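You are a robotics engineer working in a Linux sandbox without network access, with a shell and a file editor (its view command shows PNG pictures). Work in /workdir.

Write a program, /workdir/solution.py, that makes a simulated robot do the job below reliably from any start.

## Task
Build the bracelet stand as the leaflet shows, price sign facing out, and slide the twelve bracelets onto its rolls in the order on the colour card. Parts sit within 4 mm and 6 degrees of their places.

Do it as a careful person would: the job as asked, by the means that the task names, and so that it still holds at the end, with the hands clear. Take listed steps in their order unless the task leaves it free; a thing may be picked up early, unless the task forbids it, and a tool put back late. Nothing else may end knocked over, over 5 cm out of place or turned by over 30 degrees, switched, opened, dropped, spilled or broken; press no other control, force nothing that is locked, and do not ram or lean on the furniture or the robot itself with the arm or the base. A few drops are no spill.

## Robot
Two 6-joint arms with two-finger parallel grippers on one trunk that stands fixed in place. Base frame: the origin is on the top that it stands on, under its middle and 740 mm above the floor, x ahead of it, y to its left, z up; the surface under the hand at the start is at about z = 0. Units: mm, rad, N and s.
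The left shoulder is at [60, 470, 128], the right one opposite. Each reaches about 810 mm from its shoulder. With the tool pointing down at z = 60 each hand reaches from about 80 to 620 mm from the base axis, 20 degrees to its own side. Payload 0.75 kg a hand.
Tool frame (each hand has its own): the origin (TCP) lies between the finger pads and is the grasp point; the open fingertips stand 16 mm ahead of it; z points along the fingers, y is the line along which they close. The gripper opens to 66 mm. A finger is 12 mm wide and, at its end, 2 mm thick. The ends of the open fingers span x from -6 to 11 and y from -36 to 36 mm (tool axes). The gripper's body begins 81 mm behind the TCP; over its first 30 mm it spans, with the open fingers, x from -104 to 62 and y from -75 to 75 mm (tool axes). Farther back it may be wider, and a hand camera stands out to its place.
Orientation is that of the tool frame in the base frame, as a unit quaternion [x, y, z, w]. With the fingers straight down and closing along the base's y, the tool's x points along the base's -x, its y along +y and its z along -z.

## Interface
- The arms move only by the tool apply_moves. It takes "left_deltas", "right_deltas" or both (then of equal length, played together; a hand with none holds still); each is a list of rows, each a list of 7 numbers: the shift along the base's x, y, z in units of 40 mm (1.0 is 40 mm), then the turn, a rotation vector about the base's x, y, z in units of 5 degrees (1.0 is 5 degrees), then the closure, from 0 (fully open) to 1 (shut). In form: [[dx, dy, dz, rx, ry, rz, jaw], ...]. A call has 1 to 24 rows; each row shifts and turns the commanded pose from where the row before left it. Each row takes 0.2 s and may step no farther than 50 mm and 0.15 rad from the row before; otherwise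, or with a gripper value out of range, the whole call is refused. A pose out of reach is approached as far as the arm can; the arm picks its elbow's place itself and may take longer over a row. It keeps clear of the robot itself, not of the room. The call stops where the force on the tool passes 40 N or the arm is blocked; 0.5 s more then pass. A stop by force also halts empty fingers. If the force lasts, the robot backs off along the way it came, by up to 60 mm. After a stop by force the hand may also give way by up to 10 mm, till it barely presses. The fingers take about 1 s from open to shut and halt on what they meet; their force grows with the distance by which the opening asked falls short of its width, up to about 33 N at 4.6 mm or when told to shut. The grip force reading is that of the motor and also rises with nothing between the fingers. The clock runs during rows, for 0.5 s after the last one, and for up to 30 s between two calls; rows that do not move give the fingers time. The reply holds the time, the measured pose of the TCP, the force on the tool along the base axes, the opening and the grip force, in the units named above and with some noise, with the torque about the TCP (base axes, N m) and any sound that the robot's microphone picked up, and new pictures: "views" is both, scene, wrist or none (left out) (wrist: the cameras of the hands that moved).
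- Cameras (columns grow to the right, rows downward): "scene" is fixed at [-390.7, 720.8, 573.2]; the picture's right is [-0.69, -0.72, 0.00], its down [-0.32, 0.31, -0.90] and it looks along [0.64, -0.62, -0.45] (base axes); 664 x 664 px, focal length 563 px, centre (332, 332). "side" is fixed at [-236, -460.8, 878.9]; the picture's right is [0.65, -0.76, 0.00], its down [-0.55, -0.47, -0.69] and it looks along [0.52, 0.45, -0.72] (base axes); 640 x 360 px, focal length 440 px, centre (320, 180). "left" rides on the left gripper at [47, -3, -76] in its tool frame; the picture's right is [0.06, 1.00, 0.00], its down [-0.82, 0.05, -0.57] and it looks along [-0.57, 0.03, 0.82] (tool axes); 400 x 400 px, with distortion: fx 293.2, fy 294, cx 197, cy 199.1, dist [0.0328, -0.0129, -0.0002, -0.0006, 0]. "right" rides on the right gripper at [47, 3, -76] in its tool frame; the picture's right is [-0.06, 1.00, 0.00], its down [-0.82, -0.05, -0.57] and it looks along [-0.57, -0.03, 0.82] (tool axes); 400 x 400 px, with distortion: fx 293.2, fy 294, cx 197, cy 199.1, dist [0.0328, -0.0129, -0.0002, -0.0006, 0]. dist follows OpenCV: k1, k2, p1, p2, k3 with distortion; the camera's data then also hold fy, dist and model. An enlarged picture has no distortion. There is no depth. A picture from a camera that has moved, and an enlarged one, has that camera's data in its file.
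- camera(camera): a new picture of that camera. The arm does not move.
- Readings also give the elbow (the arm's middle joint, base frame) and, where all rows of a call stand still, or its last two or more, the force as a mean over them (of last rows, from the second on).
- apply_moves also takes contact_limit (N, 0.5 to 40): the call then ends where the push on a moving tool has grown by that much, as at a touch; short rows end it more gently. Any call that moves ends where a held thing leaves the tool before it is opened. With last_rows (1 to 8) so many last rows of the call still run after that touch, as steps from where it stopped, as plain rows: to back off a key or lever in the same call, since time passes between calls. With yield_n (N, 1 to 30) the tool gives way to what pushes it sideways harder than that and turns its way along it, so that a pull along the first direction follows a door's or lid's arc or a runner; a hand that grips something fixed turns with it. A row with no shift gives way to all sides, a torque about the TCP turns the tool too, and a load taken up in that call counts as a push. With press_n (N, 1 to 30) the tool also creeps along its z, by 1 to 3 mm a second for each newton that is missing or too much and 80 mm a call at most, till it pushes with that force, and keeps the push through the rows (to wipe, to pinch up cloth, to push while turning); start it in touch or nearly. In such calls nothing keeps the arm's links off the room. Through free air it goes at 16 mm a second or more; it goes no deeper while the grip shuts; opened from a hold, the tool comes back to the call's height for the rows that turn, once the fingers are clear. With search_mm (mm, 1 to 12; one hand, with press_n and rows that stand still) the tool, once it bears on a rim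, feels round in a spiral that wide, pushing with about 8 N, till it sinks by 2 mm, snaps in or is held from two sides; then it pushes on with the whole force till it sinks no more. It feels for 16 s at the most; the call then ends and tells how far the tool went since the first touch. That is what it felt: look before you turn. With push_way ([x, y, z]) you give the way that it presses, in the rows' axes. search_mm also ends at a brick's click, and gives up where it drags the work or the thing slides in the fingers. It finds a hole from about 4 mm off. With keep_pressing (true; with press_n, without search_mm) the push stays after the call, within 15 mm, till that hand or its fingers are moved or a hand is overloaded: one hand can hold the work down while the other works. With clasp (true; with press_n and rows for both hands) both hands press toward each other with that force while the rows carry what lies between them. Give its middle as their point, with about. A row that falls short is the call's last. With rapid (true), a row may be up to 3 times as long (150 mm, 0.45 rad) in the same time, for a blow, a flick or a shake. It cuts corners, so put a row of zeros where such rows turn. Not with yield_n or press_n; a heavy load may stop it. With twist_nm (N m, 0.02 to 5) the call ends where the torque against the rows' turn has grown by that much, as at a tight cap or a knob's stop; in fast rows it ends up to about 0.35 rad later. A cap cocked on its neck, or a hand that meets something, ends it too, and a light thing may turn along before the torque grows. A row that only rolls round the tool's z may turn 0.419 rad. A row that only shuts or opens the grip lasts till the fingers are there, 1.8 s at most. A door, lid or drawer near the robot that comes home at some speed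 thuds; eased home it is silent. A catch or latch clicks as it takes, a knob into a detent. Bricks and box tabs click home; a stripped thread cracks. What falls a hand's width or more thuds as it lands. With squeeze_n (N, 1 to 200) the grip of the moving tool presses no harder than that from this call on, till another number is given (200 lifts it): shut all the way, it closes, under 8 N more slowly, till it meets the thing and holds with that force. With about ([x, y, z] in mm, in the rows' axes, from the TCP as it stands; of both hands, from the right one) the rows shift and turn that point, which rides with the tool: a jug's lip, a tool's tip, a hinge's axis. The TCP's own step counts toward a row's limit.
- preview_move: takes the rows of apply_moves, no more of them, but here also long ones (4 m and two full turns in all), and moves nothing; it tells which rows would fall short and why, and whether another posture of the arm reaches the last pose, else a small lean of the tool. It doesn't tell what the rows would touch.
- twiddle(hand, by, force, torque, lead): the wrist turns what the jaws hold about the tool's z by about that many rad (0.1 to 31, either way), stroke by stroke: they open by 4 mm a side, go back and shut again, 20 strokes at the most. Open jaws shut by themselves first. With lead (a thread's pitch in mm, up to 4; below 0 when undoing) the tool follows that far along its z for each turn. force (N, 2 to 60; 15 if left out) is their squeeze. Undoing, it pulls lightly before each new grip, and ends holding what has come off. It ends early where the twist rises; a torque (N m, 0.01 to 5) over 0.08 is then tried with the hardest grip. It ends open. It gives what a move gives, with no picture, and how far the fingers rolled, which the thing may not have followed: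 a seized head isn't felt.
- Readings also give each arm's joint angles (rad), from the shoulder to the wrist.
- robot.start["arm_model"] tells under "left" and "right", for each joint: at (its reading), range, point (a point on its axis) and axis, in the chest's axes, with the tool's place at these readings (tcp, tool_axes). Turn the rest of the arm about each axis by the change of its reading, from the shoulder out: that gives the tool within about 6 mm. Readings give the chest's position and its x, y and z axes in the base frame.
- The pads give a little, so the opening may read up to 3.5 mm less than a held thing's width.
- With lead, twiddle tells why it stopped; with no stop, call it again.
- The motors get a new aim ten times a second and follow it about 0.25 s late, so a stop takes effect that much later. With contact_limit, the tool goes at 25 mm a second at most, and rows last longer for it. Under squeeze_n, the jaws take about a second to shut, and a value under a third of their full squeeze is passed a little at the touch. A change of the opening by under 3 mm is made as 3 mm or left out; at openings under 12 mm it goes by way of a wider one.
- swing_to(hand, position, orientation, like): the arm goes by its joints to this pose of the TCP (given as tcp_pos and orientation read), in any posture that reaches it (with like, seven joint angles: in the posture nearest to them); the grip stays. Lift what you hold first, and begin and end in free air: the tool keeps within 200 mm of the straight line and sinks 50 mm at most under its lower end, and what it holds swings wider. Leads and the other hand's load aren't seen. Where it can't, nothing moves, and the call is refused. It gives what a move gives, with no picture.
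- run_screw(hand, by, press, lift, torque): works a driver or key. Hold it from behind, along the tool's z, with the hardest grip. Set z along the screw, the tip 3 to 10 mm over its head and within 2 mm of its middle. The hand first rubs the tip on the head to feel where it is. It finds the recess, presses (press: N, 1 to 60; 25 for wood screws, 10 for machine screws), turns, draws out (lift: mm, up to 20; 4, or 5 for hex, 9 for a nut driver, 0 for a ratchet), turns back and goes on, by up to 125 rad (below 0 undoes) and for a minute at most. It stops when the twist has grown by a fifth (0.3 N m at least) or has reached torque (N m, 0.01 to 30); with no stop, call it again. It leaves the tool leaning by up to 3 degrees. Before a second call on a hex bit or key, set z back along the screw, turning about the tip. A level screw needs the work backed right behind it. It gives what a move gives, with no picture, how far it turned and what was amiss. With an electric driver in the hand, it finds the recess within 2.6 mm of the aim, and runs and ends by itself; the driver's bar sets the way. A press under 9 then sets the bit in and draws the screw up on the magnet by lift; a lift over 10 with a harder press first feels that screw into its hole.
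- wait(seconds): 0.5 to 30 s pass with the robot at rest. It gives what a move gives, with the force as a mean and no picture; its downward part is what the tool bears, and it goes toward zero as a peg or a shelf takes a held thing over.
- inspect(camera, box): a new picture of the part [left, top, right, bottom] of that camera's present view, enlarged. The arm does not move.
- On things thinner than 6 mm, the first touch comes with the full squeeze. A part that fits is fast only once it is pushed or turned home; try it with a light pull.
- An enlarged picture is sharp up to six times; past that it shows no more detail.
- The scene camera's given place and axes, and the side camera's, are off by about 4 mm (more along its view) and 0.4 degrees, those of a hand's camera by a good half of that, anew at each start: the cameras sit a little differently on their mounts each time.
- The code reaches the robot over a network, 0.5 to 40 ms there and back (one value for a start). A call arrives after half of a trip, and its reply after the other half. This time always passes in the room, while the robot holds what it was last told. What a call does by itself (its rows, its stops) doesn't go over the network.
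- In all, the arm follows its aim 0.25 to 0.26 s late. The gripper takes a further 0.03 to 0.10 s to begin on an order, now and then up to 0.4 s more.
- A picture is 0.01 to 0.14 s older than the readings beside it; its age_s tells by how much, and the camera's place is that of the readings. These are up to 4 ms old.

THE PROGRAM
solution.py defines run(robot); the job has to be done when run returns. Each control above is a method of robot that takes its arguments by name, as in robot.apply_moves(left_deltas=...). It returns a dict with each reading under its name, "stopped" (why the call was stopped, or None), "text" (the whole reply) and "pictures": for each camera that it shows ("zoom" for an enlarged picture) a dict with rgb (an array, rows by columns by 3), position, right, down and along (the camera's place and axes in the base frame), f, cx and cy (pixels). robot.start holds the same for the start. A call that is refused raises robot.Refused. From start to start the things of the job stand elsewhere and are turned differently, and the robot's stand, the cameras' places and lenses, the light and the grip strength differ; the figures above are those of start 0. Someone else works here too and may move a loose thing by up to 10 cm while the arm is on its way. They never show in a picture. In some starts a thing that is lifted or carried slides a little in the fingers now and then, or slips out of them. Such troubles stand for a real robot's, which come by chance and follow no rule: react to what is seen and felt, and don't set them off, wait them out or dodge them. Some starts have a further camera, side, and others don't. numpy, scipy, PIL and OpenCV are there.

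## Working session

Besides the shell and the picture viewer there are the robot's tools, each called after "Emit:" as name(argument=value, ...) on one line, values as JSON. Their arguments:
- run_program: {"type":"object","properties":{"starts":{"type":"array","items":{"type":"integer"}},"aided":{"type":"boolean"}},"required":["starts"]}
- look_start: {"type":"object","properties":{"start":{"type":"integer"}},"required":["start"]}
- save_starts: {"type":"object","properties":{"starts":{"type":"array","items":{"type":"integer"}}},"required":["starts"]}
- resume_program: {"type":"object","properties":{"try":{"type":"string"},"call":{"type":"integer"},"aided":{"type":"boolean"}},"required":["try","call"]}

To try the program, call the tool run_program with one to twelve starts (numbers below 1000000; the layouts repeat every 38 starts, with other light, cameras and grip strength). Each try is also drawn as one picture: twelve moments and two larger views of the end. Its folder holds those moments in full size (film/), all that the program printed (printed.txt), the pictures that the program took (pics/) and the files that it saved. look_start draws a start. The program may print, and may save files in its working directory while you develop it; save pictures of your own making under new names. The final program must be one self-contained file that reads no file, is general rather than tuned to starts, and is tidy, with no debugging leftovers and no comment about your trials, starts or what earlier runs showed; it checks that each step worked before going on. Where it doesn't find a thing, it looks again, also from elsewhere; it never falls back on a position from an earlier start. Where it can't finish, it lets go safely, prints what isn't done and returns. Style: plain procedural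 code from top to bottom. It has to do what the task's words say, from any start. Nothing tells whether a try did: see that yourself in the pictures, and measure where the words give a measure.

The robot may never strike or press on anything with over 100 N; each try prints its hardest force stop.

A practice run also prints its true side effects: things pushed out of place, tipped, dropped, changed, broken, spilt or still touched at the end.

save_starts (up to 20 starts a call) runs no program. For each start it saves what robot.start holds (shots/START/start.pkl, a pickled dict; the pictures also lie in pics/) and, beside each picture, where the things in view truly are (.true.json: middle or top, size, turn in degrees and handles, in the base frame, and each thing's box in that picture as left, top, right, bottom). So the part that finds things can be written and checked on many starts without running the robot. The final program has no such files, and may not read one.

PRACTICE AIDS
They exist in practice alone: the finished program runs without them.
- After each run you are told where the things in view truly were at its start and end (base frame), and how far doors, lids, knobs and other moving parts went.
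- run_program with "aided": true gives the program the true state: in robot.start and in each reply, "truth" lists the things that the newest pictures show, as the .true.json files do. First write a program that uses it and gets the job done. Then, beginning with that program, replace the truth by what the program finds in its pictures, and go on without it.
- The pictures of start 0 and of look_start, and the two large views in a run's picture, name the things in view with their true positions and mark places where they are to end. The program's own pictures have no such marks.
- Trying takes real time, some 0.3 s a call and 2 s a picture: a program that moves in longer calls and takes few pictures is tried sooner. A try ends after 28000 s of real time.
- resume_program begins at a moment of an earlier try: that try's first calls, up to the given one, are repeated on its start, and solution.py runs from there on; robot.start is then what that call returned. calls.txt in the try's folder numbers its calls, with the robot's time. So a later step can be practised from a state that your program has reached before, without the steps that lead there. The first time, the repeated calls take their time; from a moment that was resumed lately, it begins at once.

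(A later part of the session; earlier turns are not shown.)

```bash
cd /workdir; cat src/a_geometry.py src/b_arms.py src/c_pictures.py
```

```text
"""Builds the bracelet stand and threads the twelve bracelets onto its rolls.

The hand cameras find every part by its colour and edges. Both arms are calibrated on the
stand's base, each part is looked at again just before it is taken, and each placement is
measured before the next step begins. Lengths are in mm, poses are 4 x 4 matrices.
"""
import cv2
import numpy as np
from numpy.linalg import inv, norm
from scipy.ndimage import gaussian_filter1d
from scipy.optimize import least_squares
from scipy.spatial.distance import cdist
from scipy.spatial.transform import Rotation

DEG = np.pi / 180
X, Y, Z = np.eye(3)
HANDS = ('left', 'right')
RANDOM = np.random.default_rng(0)


class Setback(Exception):
    """A step did not work out and has to be tried afresh."""


# ---------------------------------------------------------------- poses

def frame(shift=(0, 0, 0), rotation=(0, 0, 0)):
    shift, rotation = np.broadcast_arrays(np.asarray(shift, float), np.asarray(rotation, float))
    pose = np.zeros(shift.shape[:-1] + (4, 4))
    pose[..., :3, :3] = Rotation.from_rotvec(rotation.reshape(-1, 3).copy()).as_matrix().reshape(shift.shape + (3,))
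    pose[..., :3, 3] = shift
    pose[..., 3, 3] = 1
    return pose


def turn(axis, angle):
    return frame(rotation=np.multiply.outer(angle, axis))


def apply(pose, points):
    return np.asarray(points, float) @ np.swapaxes(pose[..., :3, :3], -1, -2) + pose[..., None, :3, 3]


def difference(start, end):
    """Shift and rotation vector, in the room's axes, that lead from one pose to another."""
    rotation = end[..., :3, :3] @ np.swapaxes(start[..., :3, :3], -1, -2)
    shift = end[..., :3, 3] - start[..., :3, 3]
    return np.concatenate([shift, Rotation.from_matrix(rotation).as_rotvec()], -1)


def motion_about(centre, step):
    return frame(centre + step[..., :3], step[..., 3:]) @ frame(-centre)


def unit(vectors):
    return vectors / (norm(vectors, axis=-1, keepdims=True) + 1e-12)


# ---------------------------------------------------------------- the things

COLOURS = ('red', 'orange', 'yellow', 'green', 'teal', 'purple')
BORE = 25
ROUNDING = {'box': 0, 'rod': 5, 'ring': 1.5}
CARD_BARS = [(x, 0, z) for z in (-49, 12.5) for x in (-74.5, -52, -29, 29, 52, 74.5)]

# Each part: form, centre, half sizes, paint. Round parts lie along x.
PARTS = {
    'base': [('box', (0, 0, 1.25), (70, 105, 13.75), 'walnut')],
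    'short post': [('box', (0, 0, -8.5), (11, 11, 42.5), 'oak'), ('box', (0, 0, 41.5), (7, 7, 7.5), 'oak')],
    'tall post': [('box', (0, 0, -8.5), (11, 11, 80), 'oak'), ('box', (0, 0, 79), (7, 7, 7.5), 'oak')],
    'roll': [('box', (0, 0, 0), (16, 21, 21), 'oak'), ('rod', (0, 0, 0), (92, 18, 18), 'velvet')],
    'bracelet': [('ring', (0, 0, 0), (10, 28, 28), None)],
    'sign': [('box', (0, 0, 0), (30, 8, 22.5), 'walnut')],
    'holder': [('box', (0, 0, 0), (60, 25, 12), 'oak')],
    'rack': [('box', (0, 0, 0), (95, 30, 7), 'pale')],
    'card': [('box', (0, 0, 0), (100, 1, 75), 'pale')] + [('box', bar, (9, 1, 18), 'coloured') for bar in CARD_BARS],
    'leaflet': [('box', (0, 25, 0), (212, 26, 148.5), 'pale')],
    'foot': [('rod', (0, 0, 0), (10, 112, 112), 'velvet')],
    'trunk': [('rod', (0, 0, 0), (400, 55, 55), 'velvet')],
}
IN_HOLDER = {'holder': (0, 0, 0), 'short post': (32, 0, 45), 'tall post': (-32, 0, 82.5)}
PARTS['full holder'] = [(form, np.add(centre, place), half, name)
                        for kind, place in IN_HOLDER.items() for form, centre, half, name in PARTS[kind]]
# The ways in which a thing can rest on the table.
LYING, LEANING = turn(Y, 90 * DEG), turn(X, -30 * DEG)
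RESTS = {
    'base': [frame(15 * Z)],
    'full holder': [frame(12 * Z)],
    'short post': [frame(11 * Z) @ LYING, frame(57 * Z)],
    'tall post': [frame(11 * Z) @ LYING, frame(94.5 * Z)],
    'roll': [frame(21 * Z)],
    'bracelet': [frame(10 * Z) @ LYING, frame(29 * Z)],
    'sign': [frame(22.5 * Z), frame(8 * Z) @ turn(X, 90 * DEG), frame(30 * Z) @ LYING],
    'rack': [frame(7 * Z)],
    'card': [frame(65 * Z) @ LEANING],
    'leaflet': [frame(128.6 * Z) @ LEANING],
}
PUT_DOWN = {kind: np.array(RESTS[kind]) for kind in ('short post', 'tall post', 'sign')}
PUT_DOWN.update(bracelet=RESTS['bracelet'][0][None], roll=RESTS['roll'][0] @ turn(X, np.arange(4) * 90 * DEG))
LOOSE = (*PUT_DOWN, 'holder', 'rack')
# Openings in the top or the underside: centre and half sizes.
POCKETS = {
    'base': [((0, -35, 15), (11.5, 11.5, 0)), ((0, 65, 15), (11.5, 11.5, 0)), ((0, -85, 15), (30.5, 8.5, 0))],
    'holder': [((x, 0, 12), (12.7, 12.7, 0)) for x in (-32, 32)],
    'rack': [((x, 0, 7), (11, 23.5, 0)) for x in range(-75, 76, 30)],
    'roll': [((0, 0, -21), (7.8, 7.8, 0))],
}
THINGS = []


def add_thing(kind, pose, colour=None):
    THINGS.append({'kind': kind, 'pose': pose, 'colour': colour, 'hand': None, 'fitted': False, 'lost': False, 'on': None})
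    return THINGS[-1]


def all_but(*left_out):
    return [thing for thing in THINGS if not any(thing is other for other in left_out)]


def radius_of(kind):
    return max(norm(np.abs(centre) + half) for _, centre, half, _ in PARTS[kind])


def corners_of(form, centre, half):
    angles = np.arange(12) * np.pi / 6
    section = np.c_[np.cos(angles), np.sin(angles)] if form != 'box' else np.array([(1, 1), (1, -1), (-1, 1), (-1, -1)])
    return centre + np.array([(x, y, z) for x in (-1, 0, 1) for y, z in section]) * half


def distance_to(thing, points):
    """Signed distance from points to a thing's surface."""
    local = apply(inv(thing['pose']), points)
    nearest = np.inf
    for form, centre, half, _ in PARTS[thing['kind']]:
        beyond = np.abs(local - centre) - half
        if form != 'box':
            radial = np.hypot(local[..., 1], local[..., 2])
            outward = radial - half[1] if form == 'rod' else np.maximum(radial - half[1], BORE - radial)
            beyond = np.stack([beyond[..., 0], outward], -1)
        nearest = np.minimum(nearest, norm(np.maximum(beyond, 0), axis=-1) + np.minimum(beyond.max(-1), 0))
    return nearest


def in_the_way(thing, eye, points, skin=0.25):
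    """Whether a thing cuts the lines of sight from the eye to the points."""
    to_local = inv(thing['pose'])
    start = apply(to_local, [eye])[0]
    rays = apply(to_local, points) - start + 1e-9
    cut = np.zeros(len(rays), bool)
    for form, centre, half, _ in PARTS[thing['kind']]:
        origin, half = start - centre, half - ROUNDING[form] * X - skin
        low, high = (-half - origin) / rays, (half - origin) / rays
        enter = np.maximum(np.minimum(low, high).max(1), 0)
        leave = np.minimum(np.maximum(low, high).min(1), 1)
        if form != 'box':
            square = (rays[:, 1:] ** 2).sum(1)
            middle = -(rays[:, 1:] @ origin[1:]) / square
            chord = np.sqrt(np.maximum(middle ** 2 - (origin[1:] @ origin[1:] - half[1] ** 2) / square, 0))
            enter, leave = np.maximum(enter, middle - chord), np.minimum(leave, middle + chord)
        solid = enter < leave
        if form == 'ring':
            solid &= np.maximum(*[norm(origin[1:] + t[:, None] * rays[:, 1:], axis=1) for t in (enter, leave)]) > BORE + skin
        cut |= solid
    return cut


def edge_points(thing, eye, spacing):
    """Points along a thing's edges and outlines, with the edges' directions."""
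    eye = apply(inv(thing['pose']), [eye])[0]
    points, ways = [], []

    def line(centre, axis, half):
        reach = half - min(spacing / 2, half / 2)
        steps = np.linspace(-reach, reach, int(2 * reach / spacing) + 2)
        points.append(centre + np.outer(steps, axis))
        ways.append(np.tile(axis, (len(steps), 1)))

    def rim(core, side, flank, rounding):
        angles = np.linspace(0, 2 * np.pi, int(2 * np.pi * core[1] / spacing) + 8, endpoint=False)
        radial = np.c_[angles * 0, np.cos(angles), np.sin(angles)]
        centres, along = side * core[0] * X + core[1] * radial, np.cross(X, radial)
        normals = unit(np.cross(centres - eye, along))
        normals *= np.sign(normals[:, :1] * side)
        shown = (normals * radial).sum(1) * flank > 0
        points.append((centres + rounding * normals)[shown])
        ways.append(along[shown])

    openings = [('box', centre, half, None) for centre, half in POCKETS.get(thing['kind'], [])]
    for form, centre, half, _ in PARTS[thing['kind']] + openings:
        if form == 'box':
            for a, b, c in ((0, 1, 2), (1, 2, 0), (2, 0, 1)):
                for corner in {(s * half[b], t * half[c]) for s in (-1, 1) for t in (-1, 1)} if half[a] > 1 else ():
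                    line(centre + corner @ np.eye(3)[[b, c]], np.eye(3)[a], half[a])
            continue
        rounding, spread = ROUNDING[form], np.arccos(min(1, half[1] / (norm(eye[1:]) + 1e-9)))
        for side in (-1, 1):
            angle = np.arctan2(eye[2], eye[1]) + side * spread
            if spread > 0:
                line(half[1] * np.array([0, np.cos(angle), np.sin(angle)]), X, half[0] - rounding)
            rim((half[0] - rounding, half[1] - rounding), side, 1, rounding)
            if form == 'ring':
                rim((half[0] - rounding, BORE + rounding), side, -1, rounding)
    return apply(thing['pose'], np.vstack(points)), np.vstack(ways) @ thing['pose'][:3, :3].T


# ---------------------------------------------------------------- the arms

SHOULDER = {'left': np.array([60, 470, 128.]), 'right': np.array([60, -470, 128.])}
JOINT_SIGNS = {'left': np.array([-1, 1, 1, -1, 1, -1]), 'right': np.ones(6)}
JOINT_LOW = np.array([-2.6, -1.7, 0.6, -2.85, 0.22, -2.8])
JOINT_HIGH = np.array([2.6, 1.1, 2.95, 2.85, 2.08, 2.8])
# By how much friction makes each joint trail its aim.
TRAIL = np.array([2.3, 9.5, 6.5, 4.5, 3.3, 2.5]) / 1000
FLANGE = turn(Y, 90 * DEG) @ frame((0, 0, 199.7))
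# The edges of a finger as the hand's camera sees them; y counts from the pad.
FINGER_OUTLINE = np.array([(18.9, 22.8, -35), (8.23, 0.29, 17.26), (-1.85, 0.02, 16.59), (-25.7, 6.53, -50)])

READINGS = {}
AIM = {}
JAW = {hand: 0.0 for hand in HANDS}
JOINT_ERROR = {hand: np.zeros(6) for hand in HANDS}
CAMERA_MOUNT = {'left': frame((47.1, -3.0, -75.1), (-0.48991, -0.46186, 1.45909)),
                'right': frame((46.8, 3.2, -75.5), (-0.46855, -0.49781, 1.57433))}


def links(hand, q):
    """Poses of the forearm and the tool."""
    upper = frame(SHOULDER[hand]) @ turn(Z, q[..., 0]) @ turn(Y, q[..., 1])
    fore = upper @ frame((60, 0, 300)) @ turn(Y, q[..., 2] - np.pi / 2)
    tool = fore @ frame((300, 0, 0)) @ turn(X, q[..., 3]) @ turn(Y, q[..., 4]) @ turn(X, q[..., 5]) @ FLANGE
    return fore, tool


def forward(hand, q):
    return links(hand, q)[1]


def inverse(hand, tool):
    """Joint angles for tool poses; poses beyond reach give a straight elbow, which is out of range."""
    wrist = tool @ inv(FLANGE)
    x, y, z = np.moveaxis(wrist[..., :3, 3] - SHOULDER[hand], -1, 0)
    out, upper = np.hypot(x, y), np.hypot(60, 300)
    span = np.hypot(out, z)
    rise = np.arctan2(z, out) + np.arccos(np.clip((span ** 2 + 60 ** 2) / (2 * upper * span), -1, 1))
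    heading, shoulder = np.arctan2(y, x), np.arctan2(300, 60) - rise
    pitch = -np.arctan2(z - upper * np.sin(rise), out - upper * np.cos(rise))
    rest = turn(Y, -pitch) @ turn(Z, -heading) @ wrist
    return np.stack([heading, shoulder, pitch + np.pi / 2 - shoulder, np.arctan2(rest[..., 1, 0], -rest[..., 2, 0]),
                     np.arccos(np.clip(rest[..., 0, 0], -1, 1)), np.arctan2(rest[..., 0, 1], rest[..., 0, 2])], -1)


def joint_room(q):
    """How far, in rad, the joint nearest to the end of its range is from it."""
    return np.minimum(q - JOINT_LOW, JOINT_HIGH - q).min(-1)


def read_joints(hand):
    """The joint readings, refined by the finer reading of the tool's place."""
    tool = forward(hand, np.array(READINGS[hand + '_joint angles'])[[0, 1, 3, 4, 5, 6]] * JOINT_SIGNS[hand])
    tool[:3, 3] = READINGS[hand + '_tcp_pos']
    return inverse(hand, tool)


def joints(hand):
    return read_joints(hand) + JOINT_ERROR[hand]


def tool_pose(hand):
    return forward(hand, joints(hand))


def gap(hand):
    return READINGS[hand + '_finger_gap']


def hand_balls(opening):
    """Balls (x, y, z, radius) that fill the gripper, in the tool's frame."""
    balls = [(x, y, -94, 19) for x in (-12, 12) for y in range(-60, 61, 30)]
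    balls += [(x, y, z, 17) for x, z in ((-97, -110), (-78, -119)) for y in (-10, 10)]
    balls += [(54, 0, -82, 14), (-50, 0, -125, 20), (0, 0, -135, 34), (0, 0, -170, 36), (0, 0, -205, 38)]
    for side in (-1, 1):
        balls.append((16, side * (opening / 2 + 20), -65, 18))
        for z in (15, 11, 5, -2, -11, -22, -36, -52, -68):
            radius = min(12.5, 1.2 + 0.21 * (17 - z))
            for x in np.linspace(radius - 2.5 - 0.35 * (17 - z), 8.5 + 0.2 * (17 - z) - radius, 3):
                balls.append((x, side * (opening / 2 + radius), z, radius))
    return np.array(balls, float)


def arm_balls(hand, q, in_hand):
    """Centres and radii of the balls that fill an arm and those given in its tool's frame."""
    forearm, tool = links(hand, q)
    centres = [apply(tool, in_hand[:, :3]), apply(forearm, np.outer(np.arange(0, 260, 50), X))]
    return np.concatenate(centres, -2), np.r_[in_hand[:, 3], 50, [38] * 5]


def present_balls(hand):
    return arm_balls(hand, joints(hand), hand_balls(gap(hand)))


def other(hand):
    return HANDS[hand == 'left']


# ---------------------------------------------------------------- pictures

def project(picture, points):
    """Pixel places and depths of points in the room."""
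    local = (points - picture['pose'][:3, 3]) @ picture['pose'][:3, :3]
    depth = np.maximum(local[..., 2], 1e-3)
    return local[..., :2] / depth[..., None] * picture['f'] + picture['centre'], depth


def pixel_values(layer, pixels):
    """Values of a picture layer at the nearest pixels; the layers are blank along their border."""
    columns = np.clip(pixels[..., 0] + 0.5, 0, layer.shape[1] - 1).astype(int)
    rows = np.clip(pixels[..., 1] + 0.5, 0, layer.shape[0] - 1).astype(int)
    return layer[rows, columns]


def finger_points(opening, side, points=FINGER_OUTLINE):
    return (points + Y * opening / 2) * (1, side, 1)


def develop(hand, raw):
    """A hand camera's picture without distortion, with its pose and the pixels that no finger hides."""
    lens = np.array([[raw['f'], 0, raw['cx']], [0, raw.get('fy', raw['f']), raw['cy']], [0, 0, 1]])
    plain = np.array([[raw['f'], 0, raw['cx']], [0, raw['f'], raw['cy']], [0, 0, 1]])
    maps = cv2.initUndistortRectifyMap(lens, np.array(raw.get('dist', np.zeros(5)), float), None, plain,
                                       raw['rgb'].shape[1::-1], cv2.CV_32FC1)
    picture = {'rgb': cv2.remap(raw['rgb'].astype(np.float32), *maps, cv2.INTER_CUBIC, borderMode=cv2.BORDER_REPLICATE),
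               'f': raw['f'], 'centre': plain[:2, 2], 'hand': hand, 'joints': read_joints(hand), 'gap': gap(hand),
               'pose': tool_pose(hand) @ CAMERA_MOUNT[hand], 'balls': present_balls(other(hand)), 'paints': {}}
    return dict(picture, free=free_pixels(picture))


def free_pixels(picture):
    free = np.zeros(picture['rgb'].shape[:2], np.uint8)
    free[3:-3, 3:-3] = 1
    carriage = np.array([(-25.7, 300, -50), (30, 300, -50), (30, 30, -50)])
    for side in (-1, 1):
        outline = finger_points(picture['gap'], side, np.vstack([carriage, FINGER_OUTLINE]))
        corners = project(dict(picture, pose=CAMERA_MOUNT[picture['hand']]), outline)[0].round().astype(np.int32)
        cv2.fillPoly(free, [corners], 0)
        cv2.polylines(free, [corners], True, 0, int(picture['f'] / 35))
    return free > 0


TABLE_TINT = {}
HUES = {'red': (0, 19, 0.5), 'orange': (-37, 17, 0.6), 'yellow': (-84, 20, 0.55),
        'green': (-135, 32, 0.33), 'teal': (168, 26, 0.33), 'purple': (66, 30, 0.45)}


def tints(rgb):
    """Redness, blueness and brightness on a log scale."""
    red, green, blue = np.moveaxis(np.log(rgb.clip(0) + 6), -1, 0)
    return np.stack([red - green, blue - green, green])


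def measure_table_tint(hand, pictures):
    rgb = np.vstack([picture['rgb'][picture['free']][::5] for picture in pictures])
    wood = (rgb.max(1) < 248) & (rgb.min(1) > 40) & (rgb[:, 0] > 1.25 * rgb[:, 2]) & (rgb[:, 1] > 0.7 * rgb[:, 0])
    TABLE_TINT[hand] = np.r_[np.median(tints(rgb[wood]), 1)[:2], np.median(tints(rgb)[2])]


def paint(picture, name):
    """How much, from 0 to 1, each pixel looks like a paint. Colours are judged against the table's."""
    def above(value, level, softness):
        return np.clip(0.5 + (value - level) / softness, 0, 1)

    layers = picture['paints']
    if not layers:
        red, blue, light = tints(cv2.GaussianBlur(picture['rgb'], (0, 0), 0.7)) - np.float32(TABLE_TINT[picture['hand']])[:, None, None]
        hue, vivid, warm, ruddy = np.arctan2(blue, red) / DEG, np.hypot(red, blue), red - blue, 2 * red + blue
        for colour, (middle, width, least) in HUES.items():
            layers[colour] = above(width, np.abs((hue - middle + 180) % 360 - 180), 8) * above(vivid, least, 0.2)
        layers['coloured'] = np.max(list(layers.values()), 0)
        plain = 1 - layers['coloured']
        layers['walnut'] = plain * above(ruddy, 0.24 + 0.15 * warm.clip(0), 0.1) * above(-0.1, light, 0.2)
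        layers['oak'] = (plain - layers['walnut']) * above(warm, np.clip(0.15 - 0.35 * light, 0.08, 0.3), 0.15)
        neutral = plain * above(-0.13, warm, 0.1) * above(0.2, ruddy, 0.1)
        layers['velvet'] = neutral * above(-0.5, light, 0.25)
        layers['pale'] = neutral * above(light, -0.95, 0.3) * np.where(picture['rgb'][..., 1] > 250, 0.5, 1).astype(np.float32)
        layers['bare'] = 1 - layers['pale']
    return layers[name]


def paints_of(thing):
    return [name or thing['colour'] for _, _, _, name in PARTS[thing['kind']]]


def in_sight(picture, points, things):
    """Whether points show in a picture, or are hidden by fingers, the other arm or things."""
    eye = picture['pose'][:3, 3]
    pixels, depth = project(picture, points)
    seen = (depth > 30) & pixel_values(picture['free'], pixels)
    centres, radii = picture['balls']
    rays = points - eye
    along = np.clip((centres - eye) @ rays.T / (rays ** 2).sum(1), 0, 1)
    miss = ((centres - eye) ** 2).sum(1)[:, None] + (along ** 2) * (rays ** 2).sum(1) - 2 * along * ((centres - eye) @ rays.T)
    seen &= (miss > (radii[:, None] + 2) ** 2).all(0)
    for thing in things:
        to_thing = thing['pose'][:3, 3] - eye
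        near = seen & (norm(np.cross(unit(rays), to_thing), axis=1) < radius_of(thing['kind']))
        if near.any():
            seen[near] = ~in_the_way(thing, eye, points[near])
    return seen


BINS = np.arange(-40, 41)


def edge_profiles(picture, points, ways, centre, spread):
    """Edge strength across predicted edges, and how a small motion about centre shifts them (in bins)."""
    pixels, depth = project(picture, points)
    along = unit(project(picture, points + 0.1 * ways)[0] - pixels)
    across = along[:, ::-1] * (-1, 1)
    slope = np.c_[across, -(across * (pixels - picture['centre'])).sum(1) / picture['f']]
    slope = slope * (picture['f'] / depth)[:, None] @ picture['pose'][:3, :3].T
    jacobian = np.c_[slope, np.cross(points - centre, slope)]
    pitch = max(0.4, np.percentile(norm(jacobian * spread, axis=1), 80) / 14)
    grid = (pixels[:, None] + pitch * BINS[:, None] * across[:, None]).astype(np.float32)
    strip = sum(cv2.remap(picture['rgb'], grid + np.float32(k * along[:, None]), None, cv2.INTER_LINEAR,
                          borderMode=cv2.BORDER_REPLICATE) for k in (-1.5, 0, 1.5)) / 3
    contrast = norm(gaussian_filter1d(strip, max(0.7, 0.8 / pitch), axis=1, order=1), axis=2) / min(pitch, 1)
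    contrast /= np.sqrt(strip.mean(2).clip(20) / 128)
    return contrast * pixel_values(picture['free'], grid), jacobian / pitch, pitch, grid, across


def telling(jacobian, spread):
    """Weights for edge points: more for the few that alone hold the fit in some direction."""
    scaled = jacobian * spread
    leverage = ((scaled @ inv(scaled.T @ scaled + 100 * np.eye(6))) * scaled).sum(1)
    return leverage / leverage.sum()


def best_step(strength, jacobian, spread, taken):
    """The small motion that lays most edge points on strong edges, by a narrowing random search."""
    rows, weights = np.arange(len(strength)), telling(jacobian, spread)
    blurred = np.array([gaussian_filter1d(strength, blur, axis=1) for blur in (0.7, 1.4, 2.8, 5.6)])
    blurred[..., [0, -1]] = blurred.mean()
    mean, cover = np.zeros(6), np.diag(spread ** 2)
    for _ in range(9):
        smooth = blurred[(np.log2(((jacobian @ cover) * jacobian).sum(1) + 1) / 2 - 0.8).clip(0, 3).astype(int), rows]
        steps = np.vstack([mean, mean + RANDOM.normal(size=(1500, 6)) @ np.linalg.cholesky(cover).T])
        bins = np.clip(steps @ jacobian.T + 40.5, 0, 80).astype(int)
        score = smooth[rows, bins] @ weights - 0.001 * (((steps + taken[0]) / taken[1]) ** 2).sum(1)
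        best = steps[np.argsort(-score)[:40]]
        mean, cover = best[:8].mean(0), np.cov(best.T) + 0.1 * cover
    return mean


def polish(contrast, jacobian, pitch, step, taken):
    """Refines a motion by least squares on the nearest edges; also gives the share of points on an edge."""
    rows = np.arange(len(contrast))
    peaks = contrast * (contrast >= np.roll(contrast, 1, 1)) * (contrast > np.roll(contrast, -1, 1))
    peaks[:, [0, -1]] = 0
    for reach in (2.5, 1.5, 1.0, 1.0):
        expected = jacobian @ step
        pull = peaks / (peaks + 10) * np.exp(-0.5 * ((BINS - expected[:, None]) / np.maximum(reach / pitch, 1.5)[:, None]) ** 2)
        index = pull.argmax(1).clip(1, 79)
        before, at, after = (contrast[rows, index + k] for k in (-1, 0, 1))
        miss = BINS[index] + np.clip(0.5 * (before - after) / (before - 2 * at + after - 1e-6), -0.5, 0.5) - expected
        weight = pull[rows, index] * np.minimum(pitch, 1) ** 2 / (1 + (miss * np.minimum(pitch, 1) / 0.7) ** 2)
        firmness = jacobian.T * weight @ jacobian + np.diag(taken[1] ** -2.)
        step = step + np.linalg.solve(firmness, jacobian.T @ (weight * miss) - (step + taken[0]) / taken[1] ** 2)
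    return step, np.mean((np.abs(miss * pitch) < 1.2) & (at > 3)), firmness


def align(things, pictures, spread, others=None):
    """The motion that lays the things' edges, as one body, on those in the pictures.

    spread: how far off they may be, as mm along and degrees about x, y and z.
    Gives the motion, the share of edge points that it explains and its doubt in mm.
    """
    spread = np.array(spread, float) * [1, 1, 1, DEG, DEG, DEG]
    centre, total, share, doubt = things[0]['pose'][:3, 3], np.zeros(6), 0, np.inf
    others = all_but(*things) if others is None else others
    for narrowing in (1, 0.3, 0.05):
        moved = [dict(thing, pose=motion_about(centre, total) @ thing['pose']) for thing in things]
        found = []
        for picture in pictures:
            eye = picture['pose'][:3, 3]
            for thing in moved:
                spacing = max(4 * norm(thing['pose'][:3, 3] - eye) / picture['f'], radius_of(thing['kind']) / 40)
                points, ways = edge_points(thing, eye, spacing)
                seen = in_sight(picture, points, moved + others) & (np.abs((unit(points - eye) * ways).sum(1)) < 0.97)
                if seen.sum() > 4:
                    contrast, jacobian, pitch, grid, across = edge_profiles(
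                        picture, points[seen], ways[seen], centre + total[:3], spread * narrowing)
                    strength = contrast / (contrast + 10) + paint_steps(picture, thing, points[seen], grid, across, pitch)
                    found.append((contrast, strength, jacobian, np.full(seen.sum(), pitch)))
        if sum(len(entry[0]) for entry in found) < 20:
            return np.eye(4), 0, np.inf
        contrast, strength, jacobian, pitch = (np.concatenate(column) for column in zip(*found))
        step = best_step(strength, jacobian, spread * narrowing, (total, spread)) if narrowing > 0.1 else np.zeros(6)
        step, share, firmness = polish(contrast, jacobian, pitch, step, (total, spread))
        total = np.r_[total[:3] + step[:3], difference(np.eye(4), frame(rotation=step[3:]) @ frame(rotation=total[3:]))[3:]]
        doubt = np.sqrt(np.trace(inv(firmness)[:3, :3]))
    return motion_about(centre, total), share, doubt


def paint_steps(picture, thing, points, grid, across, pitch):
    """Along a thing's outline: how sharply its own paint gives way to another."""
    eye = picture['pose'][:3, 3]
    aside = np.c_[across, np.zeros(len(across))] @ picture['pose'][:3, :3].T
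    before, after = (in_the_way(thing, eye, eye + 3 * (points + side * aside - eye), 0) for side in (-1, 1))
    own = pixel_values(np.max([paint(picture, name) for name in paints_of(thing)], 0), grid)
    width = max(0.7, 1.5 / pitch)
    rise = gaussian_filter1d(own, width, axis=1, order=1) * width * 2.5
    return rise * (after * 1.0 - before)[:, None] * pixel_values(picture['free'], grid)
```

```bash
cd /workdir; cat src/d_find.py src/e_calib.py src/f_motion.py
```

```text
# ---------------------------------------------------------------- finding things

TABLE_LOW, TABLE_HIGH = np.array([-30, -640]), np.array([720, 640])
SPOTS = 70
# Places on the table beside a rack, which must not be pale.
BESIDE_RACK = np.array([(x, y, -7) for x in range(-90, 91, 20) for y in (-50, 50)])


def paint_spots(kind, colour):
    """Points scattered through a thing, by the paint that shows there."""
    sizes = np.array([np.dot(half, np.roll(half, 1)) for _, _, half, _ in PARTS[kind]]) ** 0.5
    spots = {}
    for (_, centre, half, name), count in zip(PARTS[kind], SPOTS * sizes / sizes.sum()):
        cloud = centre + RANDOM.uniform(-1, 1, (900, 3)) * (np.array(half) - 0.8)
        cloud = cloud[distance_to({'kind': kind, 'pose': np.eye(4)}, cloud) < -0.7][:int(count) + 1]
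        spots[name or colour] = np.vstack([spots.get(name or colour, np.zeros((0, 3))), cloud])
    return dict(spots, bare=BESIDE_RACK) if kind == 'rack' else spots


def evidence(picture, name, known, slack=5):
    """For each pixel: 1 if it shows a paint that no known thing accounts for, -1 if another, 0 if unsure."""
    layer = cv2.blur(2 * cv2.dilate(paint(picture, name), np.ones((slack, slack), np.uint8)) - 1, (slack, slack))
    covered, owned = np.zeros((2,) + layer.shape, np.uint8)
    for thing in known:
        for form, centre, half, _ in PARTS[thing['kind']]:
            pixels, depth = project(picture, apply(thing['pose'], corners_of(form, centre, half)))
            if (depth > 40).sum() > 3:
                hull = cv2.convexHull(pixels[depth > 40].astype(np.int32))
                mask = covered if name in COLOURS and name != thing['colour'] and thing['kind'] not in ('card', 'leaflet') else owned
                cv2.fillConvexPoly(mask, hull, 1)
                cv2.polylines(mask, [hull], True, 1, 2 * slack if mask is owned else 1)
    for pixel, depth, radius in zip(*project(picture, picture['balls'][0]), picture['balls'][1]):
        if depth > 40:
            cv2.circle(owned, tuple(int(v) for v in pixel), int((radius + 5) * picture['f'] / depth), 1, -1)
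    return np.where(covered, layer.clip(0), layer).clip(max=name != 'bare') * (picture['free'] & (owned == 0))


def paint_scores(poses, spots, pictures, layers):
    """For each picture and pose, from -1 to 1, how well the spots fall on their paints."""
    points = {name: apply(poses, cloud).astype(np.float32) for name, cloud in spots.items()}
    return np.array([sum(pixel_values(layer[name], project(picture, points[name])[0]).sum(-1) for name in spots)
                     for picture, layer in zip(pictures, layers)]) / SPOTS


def on_table(places, rest):
    """Poses from rows of x, y and heading."""
    return frame(places * (1, 1, 0), places * (0, 0, 1)) @ rest


def place_of(pose, rest=np.eye(4)):
    """x, y and heading of a pose that rests on the table."""
    flat = pose[:3, :3] @ rest[:3, :3].T
    return np.r_[pose[:2, 3], np.arctan2(flat[1, 0] - flat[0, 1], flat[0, 0] + flat[1, 1])]


def likely_places(kind, rest, spots, pictures, layers):
    """A few distinct places where a resting thing would cover its paints best."""
    size, main = radius_of(kind), max(spots, key=lambda name: len(spots[name]))
    seeds = [np.zeros((0, 2))]
    for picture, layer in zip(pictures, layers):
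        pixels, eye = np.argwhere(layer[main] > 0.6)[:, ::-1], picture['pose'][:3, 3]
        rays = np.c_[(pixels - picture['centre']) / picture['f'], np.ones(len(pixels))] @ picture['pose'][:3, :3].T
        seeds.append((eye + rays * (rest[2, 3] - eye[2]) / np.minimum(rays[:, 2:], -0.01))[:, :2])
    seeds = np.vstack(seeds)
    seeds = np.unique((seeds[((seeds > TABLE_LOW) & (seeds < TABLE_HIGH)).all(1)] / 5).round(), axis=0) * 5
    if len(seeds) < 5:
        return []

    def score(places):
        facing = np.where(np.sin(places[..., 2]) < -0.6, 0, 9) if kind == 'card' else 0
        return paint_scores(on_table(places, rest), spots, pictures, layers).sum(0) - facing

    count = int(np.clip(12 * len(seeds), 1000, 5000))
    places = np.c_[RANDOM.choice(seeds, count) + RANDOM.normal(0, size / 2.5, (count, 2)), RANDOM.uniform(-np.pi, np.pi, count)]
    scores = score(places)
    for keep, scatter in ((24, 0.2), (16, 0.12), (8, 0.08), (5, 0.05), (4, 0.03), (3, 0.015)):
        places = distinct(places[np.argsort(-scores)], size, keep)
        tries = places + RANDOM.normal(0, scatter, (36, len(places), 3)) * (size, size, 1.5)
        tries[0], tries[1] = places, places + (0, 0, np.pi)
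        scores = score(tries)
        places, scores = tries[scores.argmax(0), np.arange(len(places))], scores.max(0)
    return [on_table(place, rest) for place, value in zip(places, scores) if value > max(0.3, 0.7 * scores.max())]


def distinct(places, size, count):
    kept = []
    while len(places) and len(kept) < count:
        kept.append(places[0])
        places = places[(norm(places[:, :2] - places[0, :2], axis=1) > size / 3) | (np.cos(places[:, 2] - places[0, 2]) < 0.85)]
    return np.array(kept)


def find(kind, pictures, colour=None, known=None, spread=(4, 4, 3, 1, 1, 5), level=True):
    """The pose of a thing on the table that is not among the known ones, or None."""
    spots, known = paint_spots(kind, colour), THINGS if known is None else known
    layers = [{name: evidence(picture, name, known) for name in spots} for picture in pictures]
    best, best_score = None, 0
    for rest in RESTS.get(kind, []):
        for pose in likely_places(kind, rest, spots, pictures, layers):
            if any((twin['kind'], twin['colour']) == (kind, colour) and norm((twin['pose'] - pose)[:3, 3]) < 25 for twin in known):
                continue
            scores = paint_scores(pose, spots, pictures, layers)
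            clearest = np.argmax(scores / np.sqrt([norm(picture['pose'][:3, 3] - pose[:3, 3]) for picture in pictures]))
            motion, share, _ = align([{'kind': kind, 'colour': colour, 'pose': pose}], [pictures[clearest]], spread, known)
            LOG('  find', kind, colour, pose[:3, 3].round(), round(place_of(pose, rest)[2] / DEG), 'sum %.2f max %.2f share %.2f' % (scores.sum(), scores.max(), share))
            if share > 0.55 and scores[clearest] > 0.3 and scores.sum() * share ** 2 > best_score:
                best, best_score = motion @ pose, scores.sum() * share ** 2
                if level:
                    eye = pictures[clearest]['pose'][:3, 3]
                    best[:3, 3] += (best[:3, 3] - eye) * (rest[2, 3] - best[2, 3]) / (best[2, 3] - eye[2])
                    best = on_table(place_of(best, rest), rest)
    return best


def find_leaflet(pictures):
    """The leaflet's pose: where a long strip of the table is hidden by paper, with none before or beside it."""
    def grid(xs, ys):
        return np.stack(np.meshgrid(xs, ys, 0., indexing='ij'), -1)[:, :, 0]

    cells, window = grid(np.arange(300, 800, 5), np.arange(-800, 800, 5)), grid(*[np.arange(-290, 291, 5)] * 2)
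    votes = np.array([pixel_values(evidence(picture, 'pale', THINGS), project(picture, cells)[0]) for picture in pictures])
    paper, best = votes.sum(0) / (np.abs(votes).sum(0) + 1), (0.7, None)
    for heading in np.arange(-120, -59, 1.5) * DEG:
        x, y, _ = np.moveaxis(apply(turn(Z, -heading), window), -1, 0)
        strip = (np.abs(x) < 210) & (np.abs(y + 44) < 30)
        beside = (np.abs(x) < 260) & (np.abs(y + 64) < 50) & ~strip
        scores = cv2.filter2D(paper, -1, strip / strip.sum() - beside / beside.sum(), borderType=cv2.BORDER_CONSTANT)
        if scores.max() > best[0]:
            best = scores.max(), on_table(cells.reshape(-1, 3)[scores.argmax()] + heading * Z, RESTS['leaflet'][0])
    LOG('leaflet', best[0])
    return best[1]


# ---------------------------------------------------------------- calibration

def calibrate_mount(hand, pictures):
    """Finds where the camera sits on the hand from where the open fingers show."""
    spread = np.array([3, 2, 3.5, 1e-4, 1e-4, 1e-4])
    for narrowing in (1, 0.2):
        found = []
        for picture in pictures:
            view = dict(picture, pose=CAMERA_MOUNT[hand], free=np.pad(np.ones_like(picture['free'])[4:-4, 4:-4], 4))
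            for side in (-1, 1):
                corners = finger_points(picture['gap'], side)
                points = np.linspace(corners[:-1], corners[1:], 22)[1:-1].reshape(-1, 3)
                ways = np.tile(unit(np.diff(corners, axis=0)), (20, 1))
                inside = pixel_values(view['free'], project(view, points)[0])
                contrast, jacobian, pitch, _, _ = edge_profiles(view, points[inside], ways[inside], np.zeros(3), spread * narrowing)
                found.append((contrast, jacobian, np.full(inside.sum(), pitch)))
        contrast, jacobian, pitch = (np.concatenate(column) for column in zip(*found))
        step = best_step(contrast / (contrast + 60), jacobian, spread * narrowing, (0, spread))
        step = polish(contrast, jacobian, pitch, step, (0, spread))[0]
        CAMERA_MOUNT[hand] = frame(-step[:3]) @ CAMERA_MOUNT[hand]


def sight_base(picture):
    """The base's pose as one picture has it, and by how much its openings favour it over the half-turned one."""
    if 'base' not in picture:
        picture['base'] = None, 0
        enough = (paint(picture, 'walnut') * picture['free']).sum() > 5000
        pose = find('base', [picture], known=[], spread=(8, 8, 15, 3, 3, 5), level=False) if enough else None
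        if pose is not None and in_sight(picture, apply(pose, corners_of(*PARTS['base'][0][:3])), []).mean() > 0.6:
            ways = [{'kind': 'base', 'colour': None, 'pose': pose @ turn(Z, angle)} for angle in (0, np.pi)]
            fits = [align([way], [picture], (3, 3, 5, 1.5, 1.5, 1.5), []) for way in ways]
            k = int(fits[1][1] > fits[0][1])
            if fits[k][1] > 0.7:
                picture['base'] = inv(picture['pose']) @ fits[k][0] @ ways[k]['pose'], fits[k][1] - fits[1 - k][1]
    return picture['base']


def calibrate_joints(pictures):
    """Finds the errors of the joint readings that make all views of the base agree. Gives the base's pose."""
    sightings = [picture for picture in pictures if sight_base(picture)[1] > 0.05]
    if not sightings:
        return None
    start = np.array([place_of(picture['pose'] @ picture['base'][0]) for picture in sightings])
    start = start[np.argmax(np.cos(start[:, 2] - start[:, 2:]) @ [picture['base'][1] for picture in sightings])]
    sightings = [picture for picture in sightings if np.cos(place_of(picture['pose'] @ picture['base'][0])[2] - start[2]) > 0.8]

    def misfit(values):
        pose = on_table(start + values[:3] * (1, 1, DEG), RESTS['base'][0])
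        errors = dict(zip(HANDS, values[3:].reshape(2, 6) * DEG))
        seen = np.array([forward(picture['hand'], picture['joints'] + errors[picture['hand']])
                         @ CAMERA_MOUNT[picture['hand']] @ picture['base'][0] for picture in sightings])
        return np.r_[(difference(pose, seen) / np.repeat([1.5, 0.45 * DEG], 3)).ravel(), values[3:] / np.tile(np.repeat([1, 3], 3), 2)]

    values = least_squares(misfit, np.zeros(15), loss='soft_l1', max_nfev=25, ftol=1e-4).x
    JOINT_ERROR.update(zip(HANDS, values[3:].reshape(2, 6) * DEG))
    for picture in pictures:
        picture['pose'] = forward(picture['hand'], picture['joints'] + JOINT_ERROR[picture['hand']]) @ CAMERA_MOUNT[picture['hand']]
    LOG('calibrated', [sum(p['hand'] == h for p in sightings) for h in HANDS], values.round(1), np.median(abs(misfit(values))).round(2))
    return on_table(start + values[:3] * (1, 1, DEG), RESTS['base'][0])


# ---------------------------------------------------------------- moving

WALL, SIDE_WALLS = 690, 660
LIMITS = {'floor': 0, 'wall': WALL}


def call(control, **arguments):
    reply = getattr(ROBOT, control)(**arguments)
    READINGS.update({name: value for name, value in reply.items() if name.startswith(HANDS)})
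    for thing in THINGS:
        if thing['hand']:
            thing['pose'] = tool_pose(thing['hand']) @ thing['grip']
    return reply


def held_by(hand):
    return next((thing for thing in THINGS if thing['hand'] == hand), None)


def clearance(hand, q, in_hand, things, mind_other=True):
    """For each row of joint angles, the least distance of the arm from things, table, wall and other arm."""
    centres, radii = arm_balls(hand, q, in_hand)
    x, y, z = np.moveaxis(centres, -1, 0)
    room = np.min([z - LIMITS['floor'], LIMITS['wall'] - x, SIDE_WALLS - np.abs(y)], 0) - radii
    for thing in things:
        near = ((centres - thing['pose'][:3, 3]) ** 2).sum(-1) < (radius_of(thing['kind']) + radii + 30) ** 2
        if near.any():
            room[near] = np.minimum(room[near], distance_to(thing, centres[near]) - np.broadcast_to(radii, near.shape)[near])
    if mind_other:
        theirs, their_radii = present_balls(other(hand))
        mine, big = radii > 9, their_radii > 9
        apart = cdist(centres[:, mine].reshape(-1, 3), theirs[big]) - their_radii[big]
        room[:, mine] = np.minimum(room[:, mine], apart.min(1).reshape(len(q), -1) - radii[mine] - 15)
    return room.min(1).clip(max=30)


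def carried_balls(hand):
    """The gripper's balls and points on what it holds."""
    balls, thing = hand_balls(gap(hand)), held_by(hand)
    for form, centre, half, _ in PARTS[thing['kind']] if thing else ():
        corners = corners_of(form, centre, half)
        points = apply(thing['grip'], np.vstack([corners, (corners + np.roll(corners, 1, 0)) / 2, (corners + centre) / 2]))
        balls = np.vstack([balls, np.c_[points, np.zeros(len(points))]])
    return balls


def leg(hand, start, end, pace=1.0):
    """Joint angles for each row of a move that is straight in the joints and eases in and out."""
    poses = forward(hand, np.linspace(start, end, 21))
    steps = difference(poses[:-1], poses[1:])
    longest = max(norm(steps[:, :3], axis=1).max() / 44, norm(steps[:, 3:], axis=1).max() / 0.13)
    share = np.linspace(0, 1, int(20 * longest * 1.35 / pace) + 2)[1:]
    return start + np.outer(share - 0.35 * np.sin(2 * np.pi * share) / (2 * np.pi), end - start)


def route(hand, goal, margin=22):
    """A path in joint angles that keeps clear of everything, or None. Trees of free legs grow from both ends."""
    balls, things = carried_balls(hand), all_but(held_by(hand))
    ends = np.array([joints(hand), goal])
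    tools, tight = forward(hand, ends), clearance(hand, ends, balls, things)

    def is_clear(a, b):
        path = np.vstack([a, leg(hand, a, b, 0.4)])
        away = cdist(forward(hand, path)[:, :3, 3], tools[:, :3, 3]) + 30 * cdist(path, ends)
        return (clearance(hand, path, balls, things) >= np.minimum((tight - 2 + 0.15 * away).min(1), margin)).all()

    trees = [[[end]] for end in ends]
    for attempt in range(500):
        own, far = trees[attempt % 2], trees[1 - attempt % 2]
        branch = own[-1 if attempt < 10 else RANDOM.integers(len(own))]
        if attempt > 0:
            shift = 50 * Z if attempt < 10 else RANDOM.normal(30 * Z, 50)
            step = inverse(hand, frame(shift) @ forward(hand, branch[-1]))
            if attempt >= 10 and attempt % 3 or joint_room(step) < 0 or np.abs(step - branch[-1]).max() > 0.8:
                step = branch[-1] + RANDOM.uniform(0, 0.6) * (HOME[hand] - branch[-1]) + RANDOM.normal(0, 0.15, 6)
            if joint_room(step) < 0 or not is_clear(branch[-1], step):
                continue
            branch = branch + [step]
            own.append(branch)
        nearest = min(far, key=lambda twig: norm(twig[-1] - branch[-1]) - 0.1 * len(twig))
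        if is_clear(branch[-1], nearest[-1]):
            stops, legs = (branch + nearest[::-1])[::-1 if attempt % 2 else 1], []
            while len(stops) > 1:
                k = next(k for k in range(len(stops) - 1, 0, -1) if k == 1 or is_clear(stops[0], stops[k]))
                legs.append(leg(hand, stops[0], stops[k]))
                stops = stops[k:]
            return np.vstack(legs)
    return None


def play(paths, rest=0, in_touch=False, **options):
    """Sends the hands along paths of joint angles; tells whether they got to the end.

    In free air the rows count from where a hand is read to be, in touch from where it was last aimed.
    Each joint is aimed ahead by its trail while it moves, and is relieved of that at the end.
    """
    rows, count = {}, max(len(path) + 2 * bool(len(path)) for path in paths.values()) + rest
    for hand, path in paths.items():
        stops = np.vstack([AIM[hand] if in_touch else joints(hand), np.reshape(path, (-1, 6))])
        AIM[hand] = stops[-1] if len(path) else AIM.get(hand)
        aims = stops + TRAIL * np.clip(np.diff(stops, axis=0, prepend=stops[:1]) / 0.0007, -1, 1)
        poses = forward(hand, np.vstack([aims, aims[-1], [stops[-1]] * count])[:count + 1] - JOINT_ERROR[hand])
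        steps = difference(poses[:-1], poses[1:]) / np.repeat([40, 5 * DEG], 3)
        rows[hand + '_deltas'] = np.c_[steps.round(6), np.full(count, JAW[hand])].tolist()
    for first in range(0, count, 24):
        reply = call('apply_moves', **{name: part[first:first + 24] for name, part in rows.items()}, **options)
        if reply['stopped']:
            LOG('stopped:', reply['stopped'])
            AIM.update({hand: joints(hand) for hand in paths})
            return False
    return True


def travel(hand, goal):
    """Moves an arm through free air."""
    path = route(hand, goal)
    if path is None:
        raise Setback('no free way for the %s arm' % hand)
    follow(hand, path)


def follow(hand, path):
    if not play({hand: path}):
        raise Setback('the %s arm was stopped on its way' % hand)


def straight(hand, start, goals, speed):
    """Joint angles for each row of a move of the tool along straight lines; speed is in mm a row."""
    poses = [forward(hand, start)]
    for goal in goals:
        step = difference(poses[-1], goal)
        count = int(max(norm(step[:3]) / speed, norm(step[3:]) / min(0.06, speed / 150))) + 1
        poses += list(motion_about(poses[-1][:3, 3], np.outer(np.arange(1, count + 1) / count, step)) @ poses[-1])
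    path = inverse(hand, np.array(poses))
    if joint_room(path[1:]).min() < -0.14 or np.abs(np.diff(path, axis=0)).max() > 1:
        raise Setback('the %s arm cannot reach' % hand)
    return path[1:]


def move(hand, *goals, speed=20, in_touch=False, **options):
    path = straight(hand, AIM[hand] if in_touch else joints(hand), goals, speed)
    if not play({hand: path}, in_touch=in_touch, **options):
        raise Setback('the %s hand was stopped' % hand)


def ease(hand):
    """Takes the push off a hand that was aimed beyond what it touches."""
    move(hand, tool_pose(hand), speed=8, in_touch=True)


def settle(hand, goal, way, tolerance):
    """Brings the tool to a pose with every joint arriving as it will go on when the tool moves along way."""
    q = inverse(hand, goal)
    run_up = 0.006 * np.sign(inverse(hand, frame(10 * way) @ goal) - q)
    for _ in range(5):
        play({hand: [q - run_up, q - run_up, q - run_up / 2, q]})
        miss = difference(tool_pose(hand), goal)
        LOG('   settle', miss[:3].round(1), (miss[3:] / DEG).round(1))
        if norm(np.cross(miss[:3], way)) + 0.15 * abs(miss[:3] @ way) + 40 * norm(miss[3:]) < tolerance:
            return


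def set_jaw(hand, opening, **options):
    JAW[hand] = float(np.clip(1 - opening / 66, 0, 1))
    if opening == 0 or abs(gap(hand) - opening) > 2:
        play({hand: []}, rest=4, **options)


def view_from(hand, camera):
    """What is needed to tell which points a hand's camera would show from a pose."""
    view = {'pose': camera, 'f': 293, 'centre': np.array([198, 199]), 'hand': hand, 'gap': gap(hand),
            'rgb': np.empty((400, 400, 0)), 'balls': present_balls(other(hand))}
    return dict(view, free=free_pixels(view))


def look(hand, points=None):
    """A picture from a hand's camera; with points, an enlarged one of the part that holds them."""
    if points is None:
        return develop(hand, call('camera', camera=hand)['pictures'][hand])
    pixels = project(view_from(hand, tool_pose(hand) @ CAMERA_MOUNT[hand]), points)[0].clip(0, 399)
    half = int(np.clip(np.ptp(pixels, axis=0).max() / 2 + 15, 50, 199))
    left, top = (np.clip((pixels.min(0) + pixels.max(0)) / 2, half, 399 - half) - half).astype(int).tolist()
    return develop(hand, call('inspect', camera=hand, box=[left, top, left + 2 * half, top + 2 * half])['pictures']['zoom'])


def camera_poses(target, distance, heading, pitch, roll):
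    """Poses of a camera that looks at a target; pitch counts down from level, and roll 0 has the sky at the bottom."""
    heading, pitch, roll, distance = np.broadcast_arrays(heading, pitch, roll, distance)
    return (frame(target) @ turn(Z, heading) @ turn(Y, 90 * DEG + pitch) @ turn(Z, 90 * DEG + roll)
            @ frame(-np.multiply.outer(distance, Z)))


def survey_joints(hand, bearing, out, pitch, height):
    """The posture in which the camera hangs at a height, out from the shoulder, and looks outward and down."""
    heading = bearing * DEG * (1 if hand == 'right' else -1)
    tool = turn(Z, heading) @ turn(Y, (125 + pitch) * DEG)
    place = SHOULDER[hand] * (1, 1, 0) + (out * np.cos(heading), out * np.sin(heading), height)
    return inverse(hand, frame(place) @ tool @ frame(-CAMERA_MOUNT[hand][:3, 3]))


HOME = {hand: survey_joints(hand, 0, 190, 62, 380) for hand in HANDS}


def go_home(hand):
    if np.abs(joints(hand) - HOME[hand]).max() > 0.15:
        travel(hand, HOME[hand])


def viewpoints(hand, target, distances, pitches):
    """Postures, clear of everything, from which the camera has a target in the free half of its view."""
    grid = np.meshgrid(distances, np.arange(0, 360, 20) * DEG, np.array(pitches) * DEG, np.arange(0, 360, 45) * DEG)
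    cameras = camera_poses(target, *[axis.ravel() for axis in grid]) @ turn(X, -10 * DEG)
    q = inverse(hand, cameras @ inv(CAMERA_MOUNT[hand]))
    able = (joint_room(q) > 0.1) & (np.abs(q[:, 3]) < 2)
    q, cameras = q[able], cameras[able]
    clear = clearance(hand, q, carried_balls(hand), all_but(held_by(hand))) > 24 if len(q) else []
    return q[clear], cameras[clear]
```

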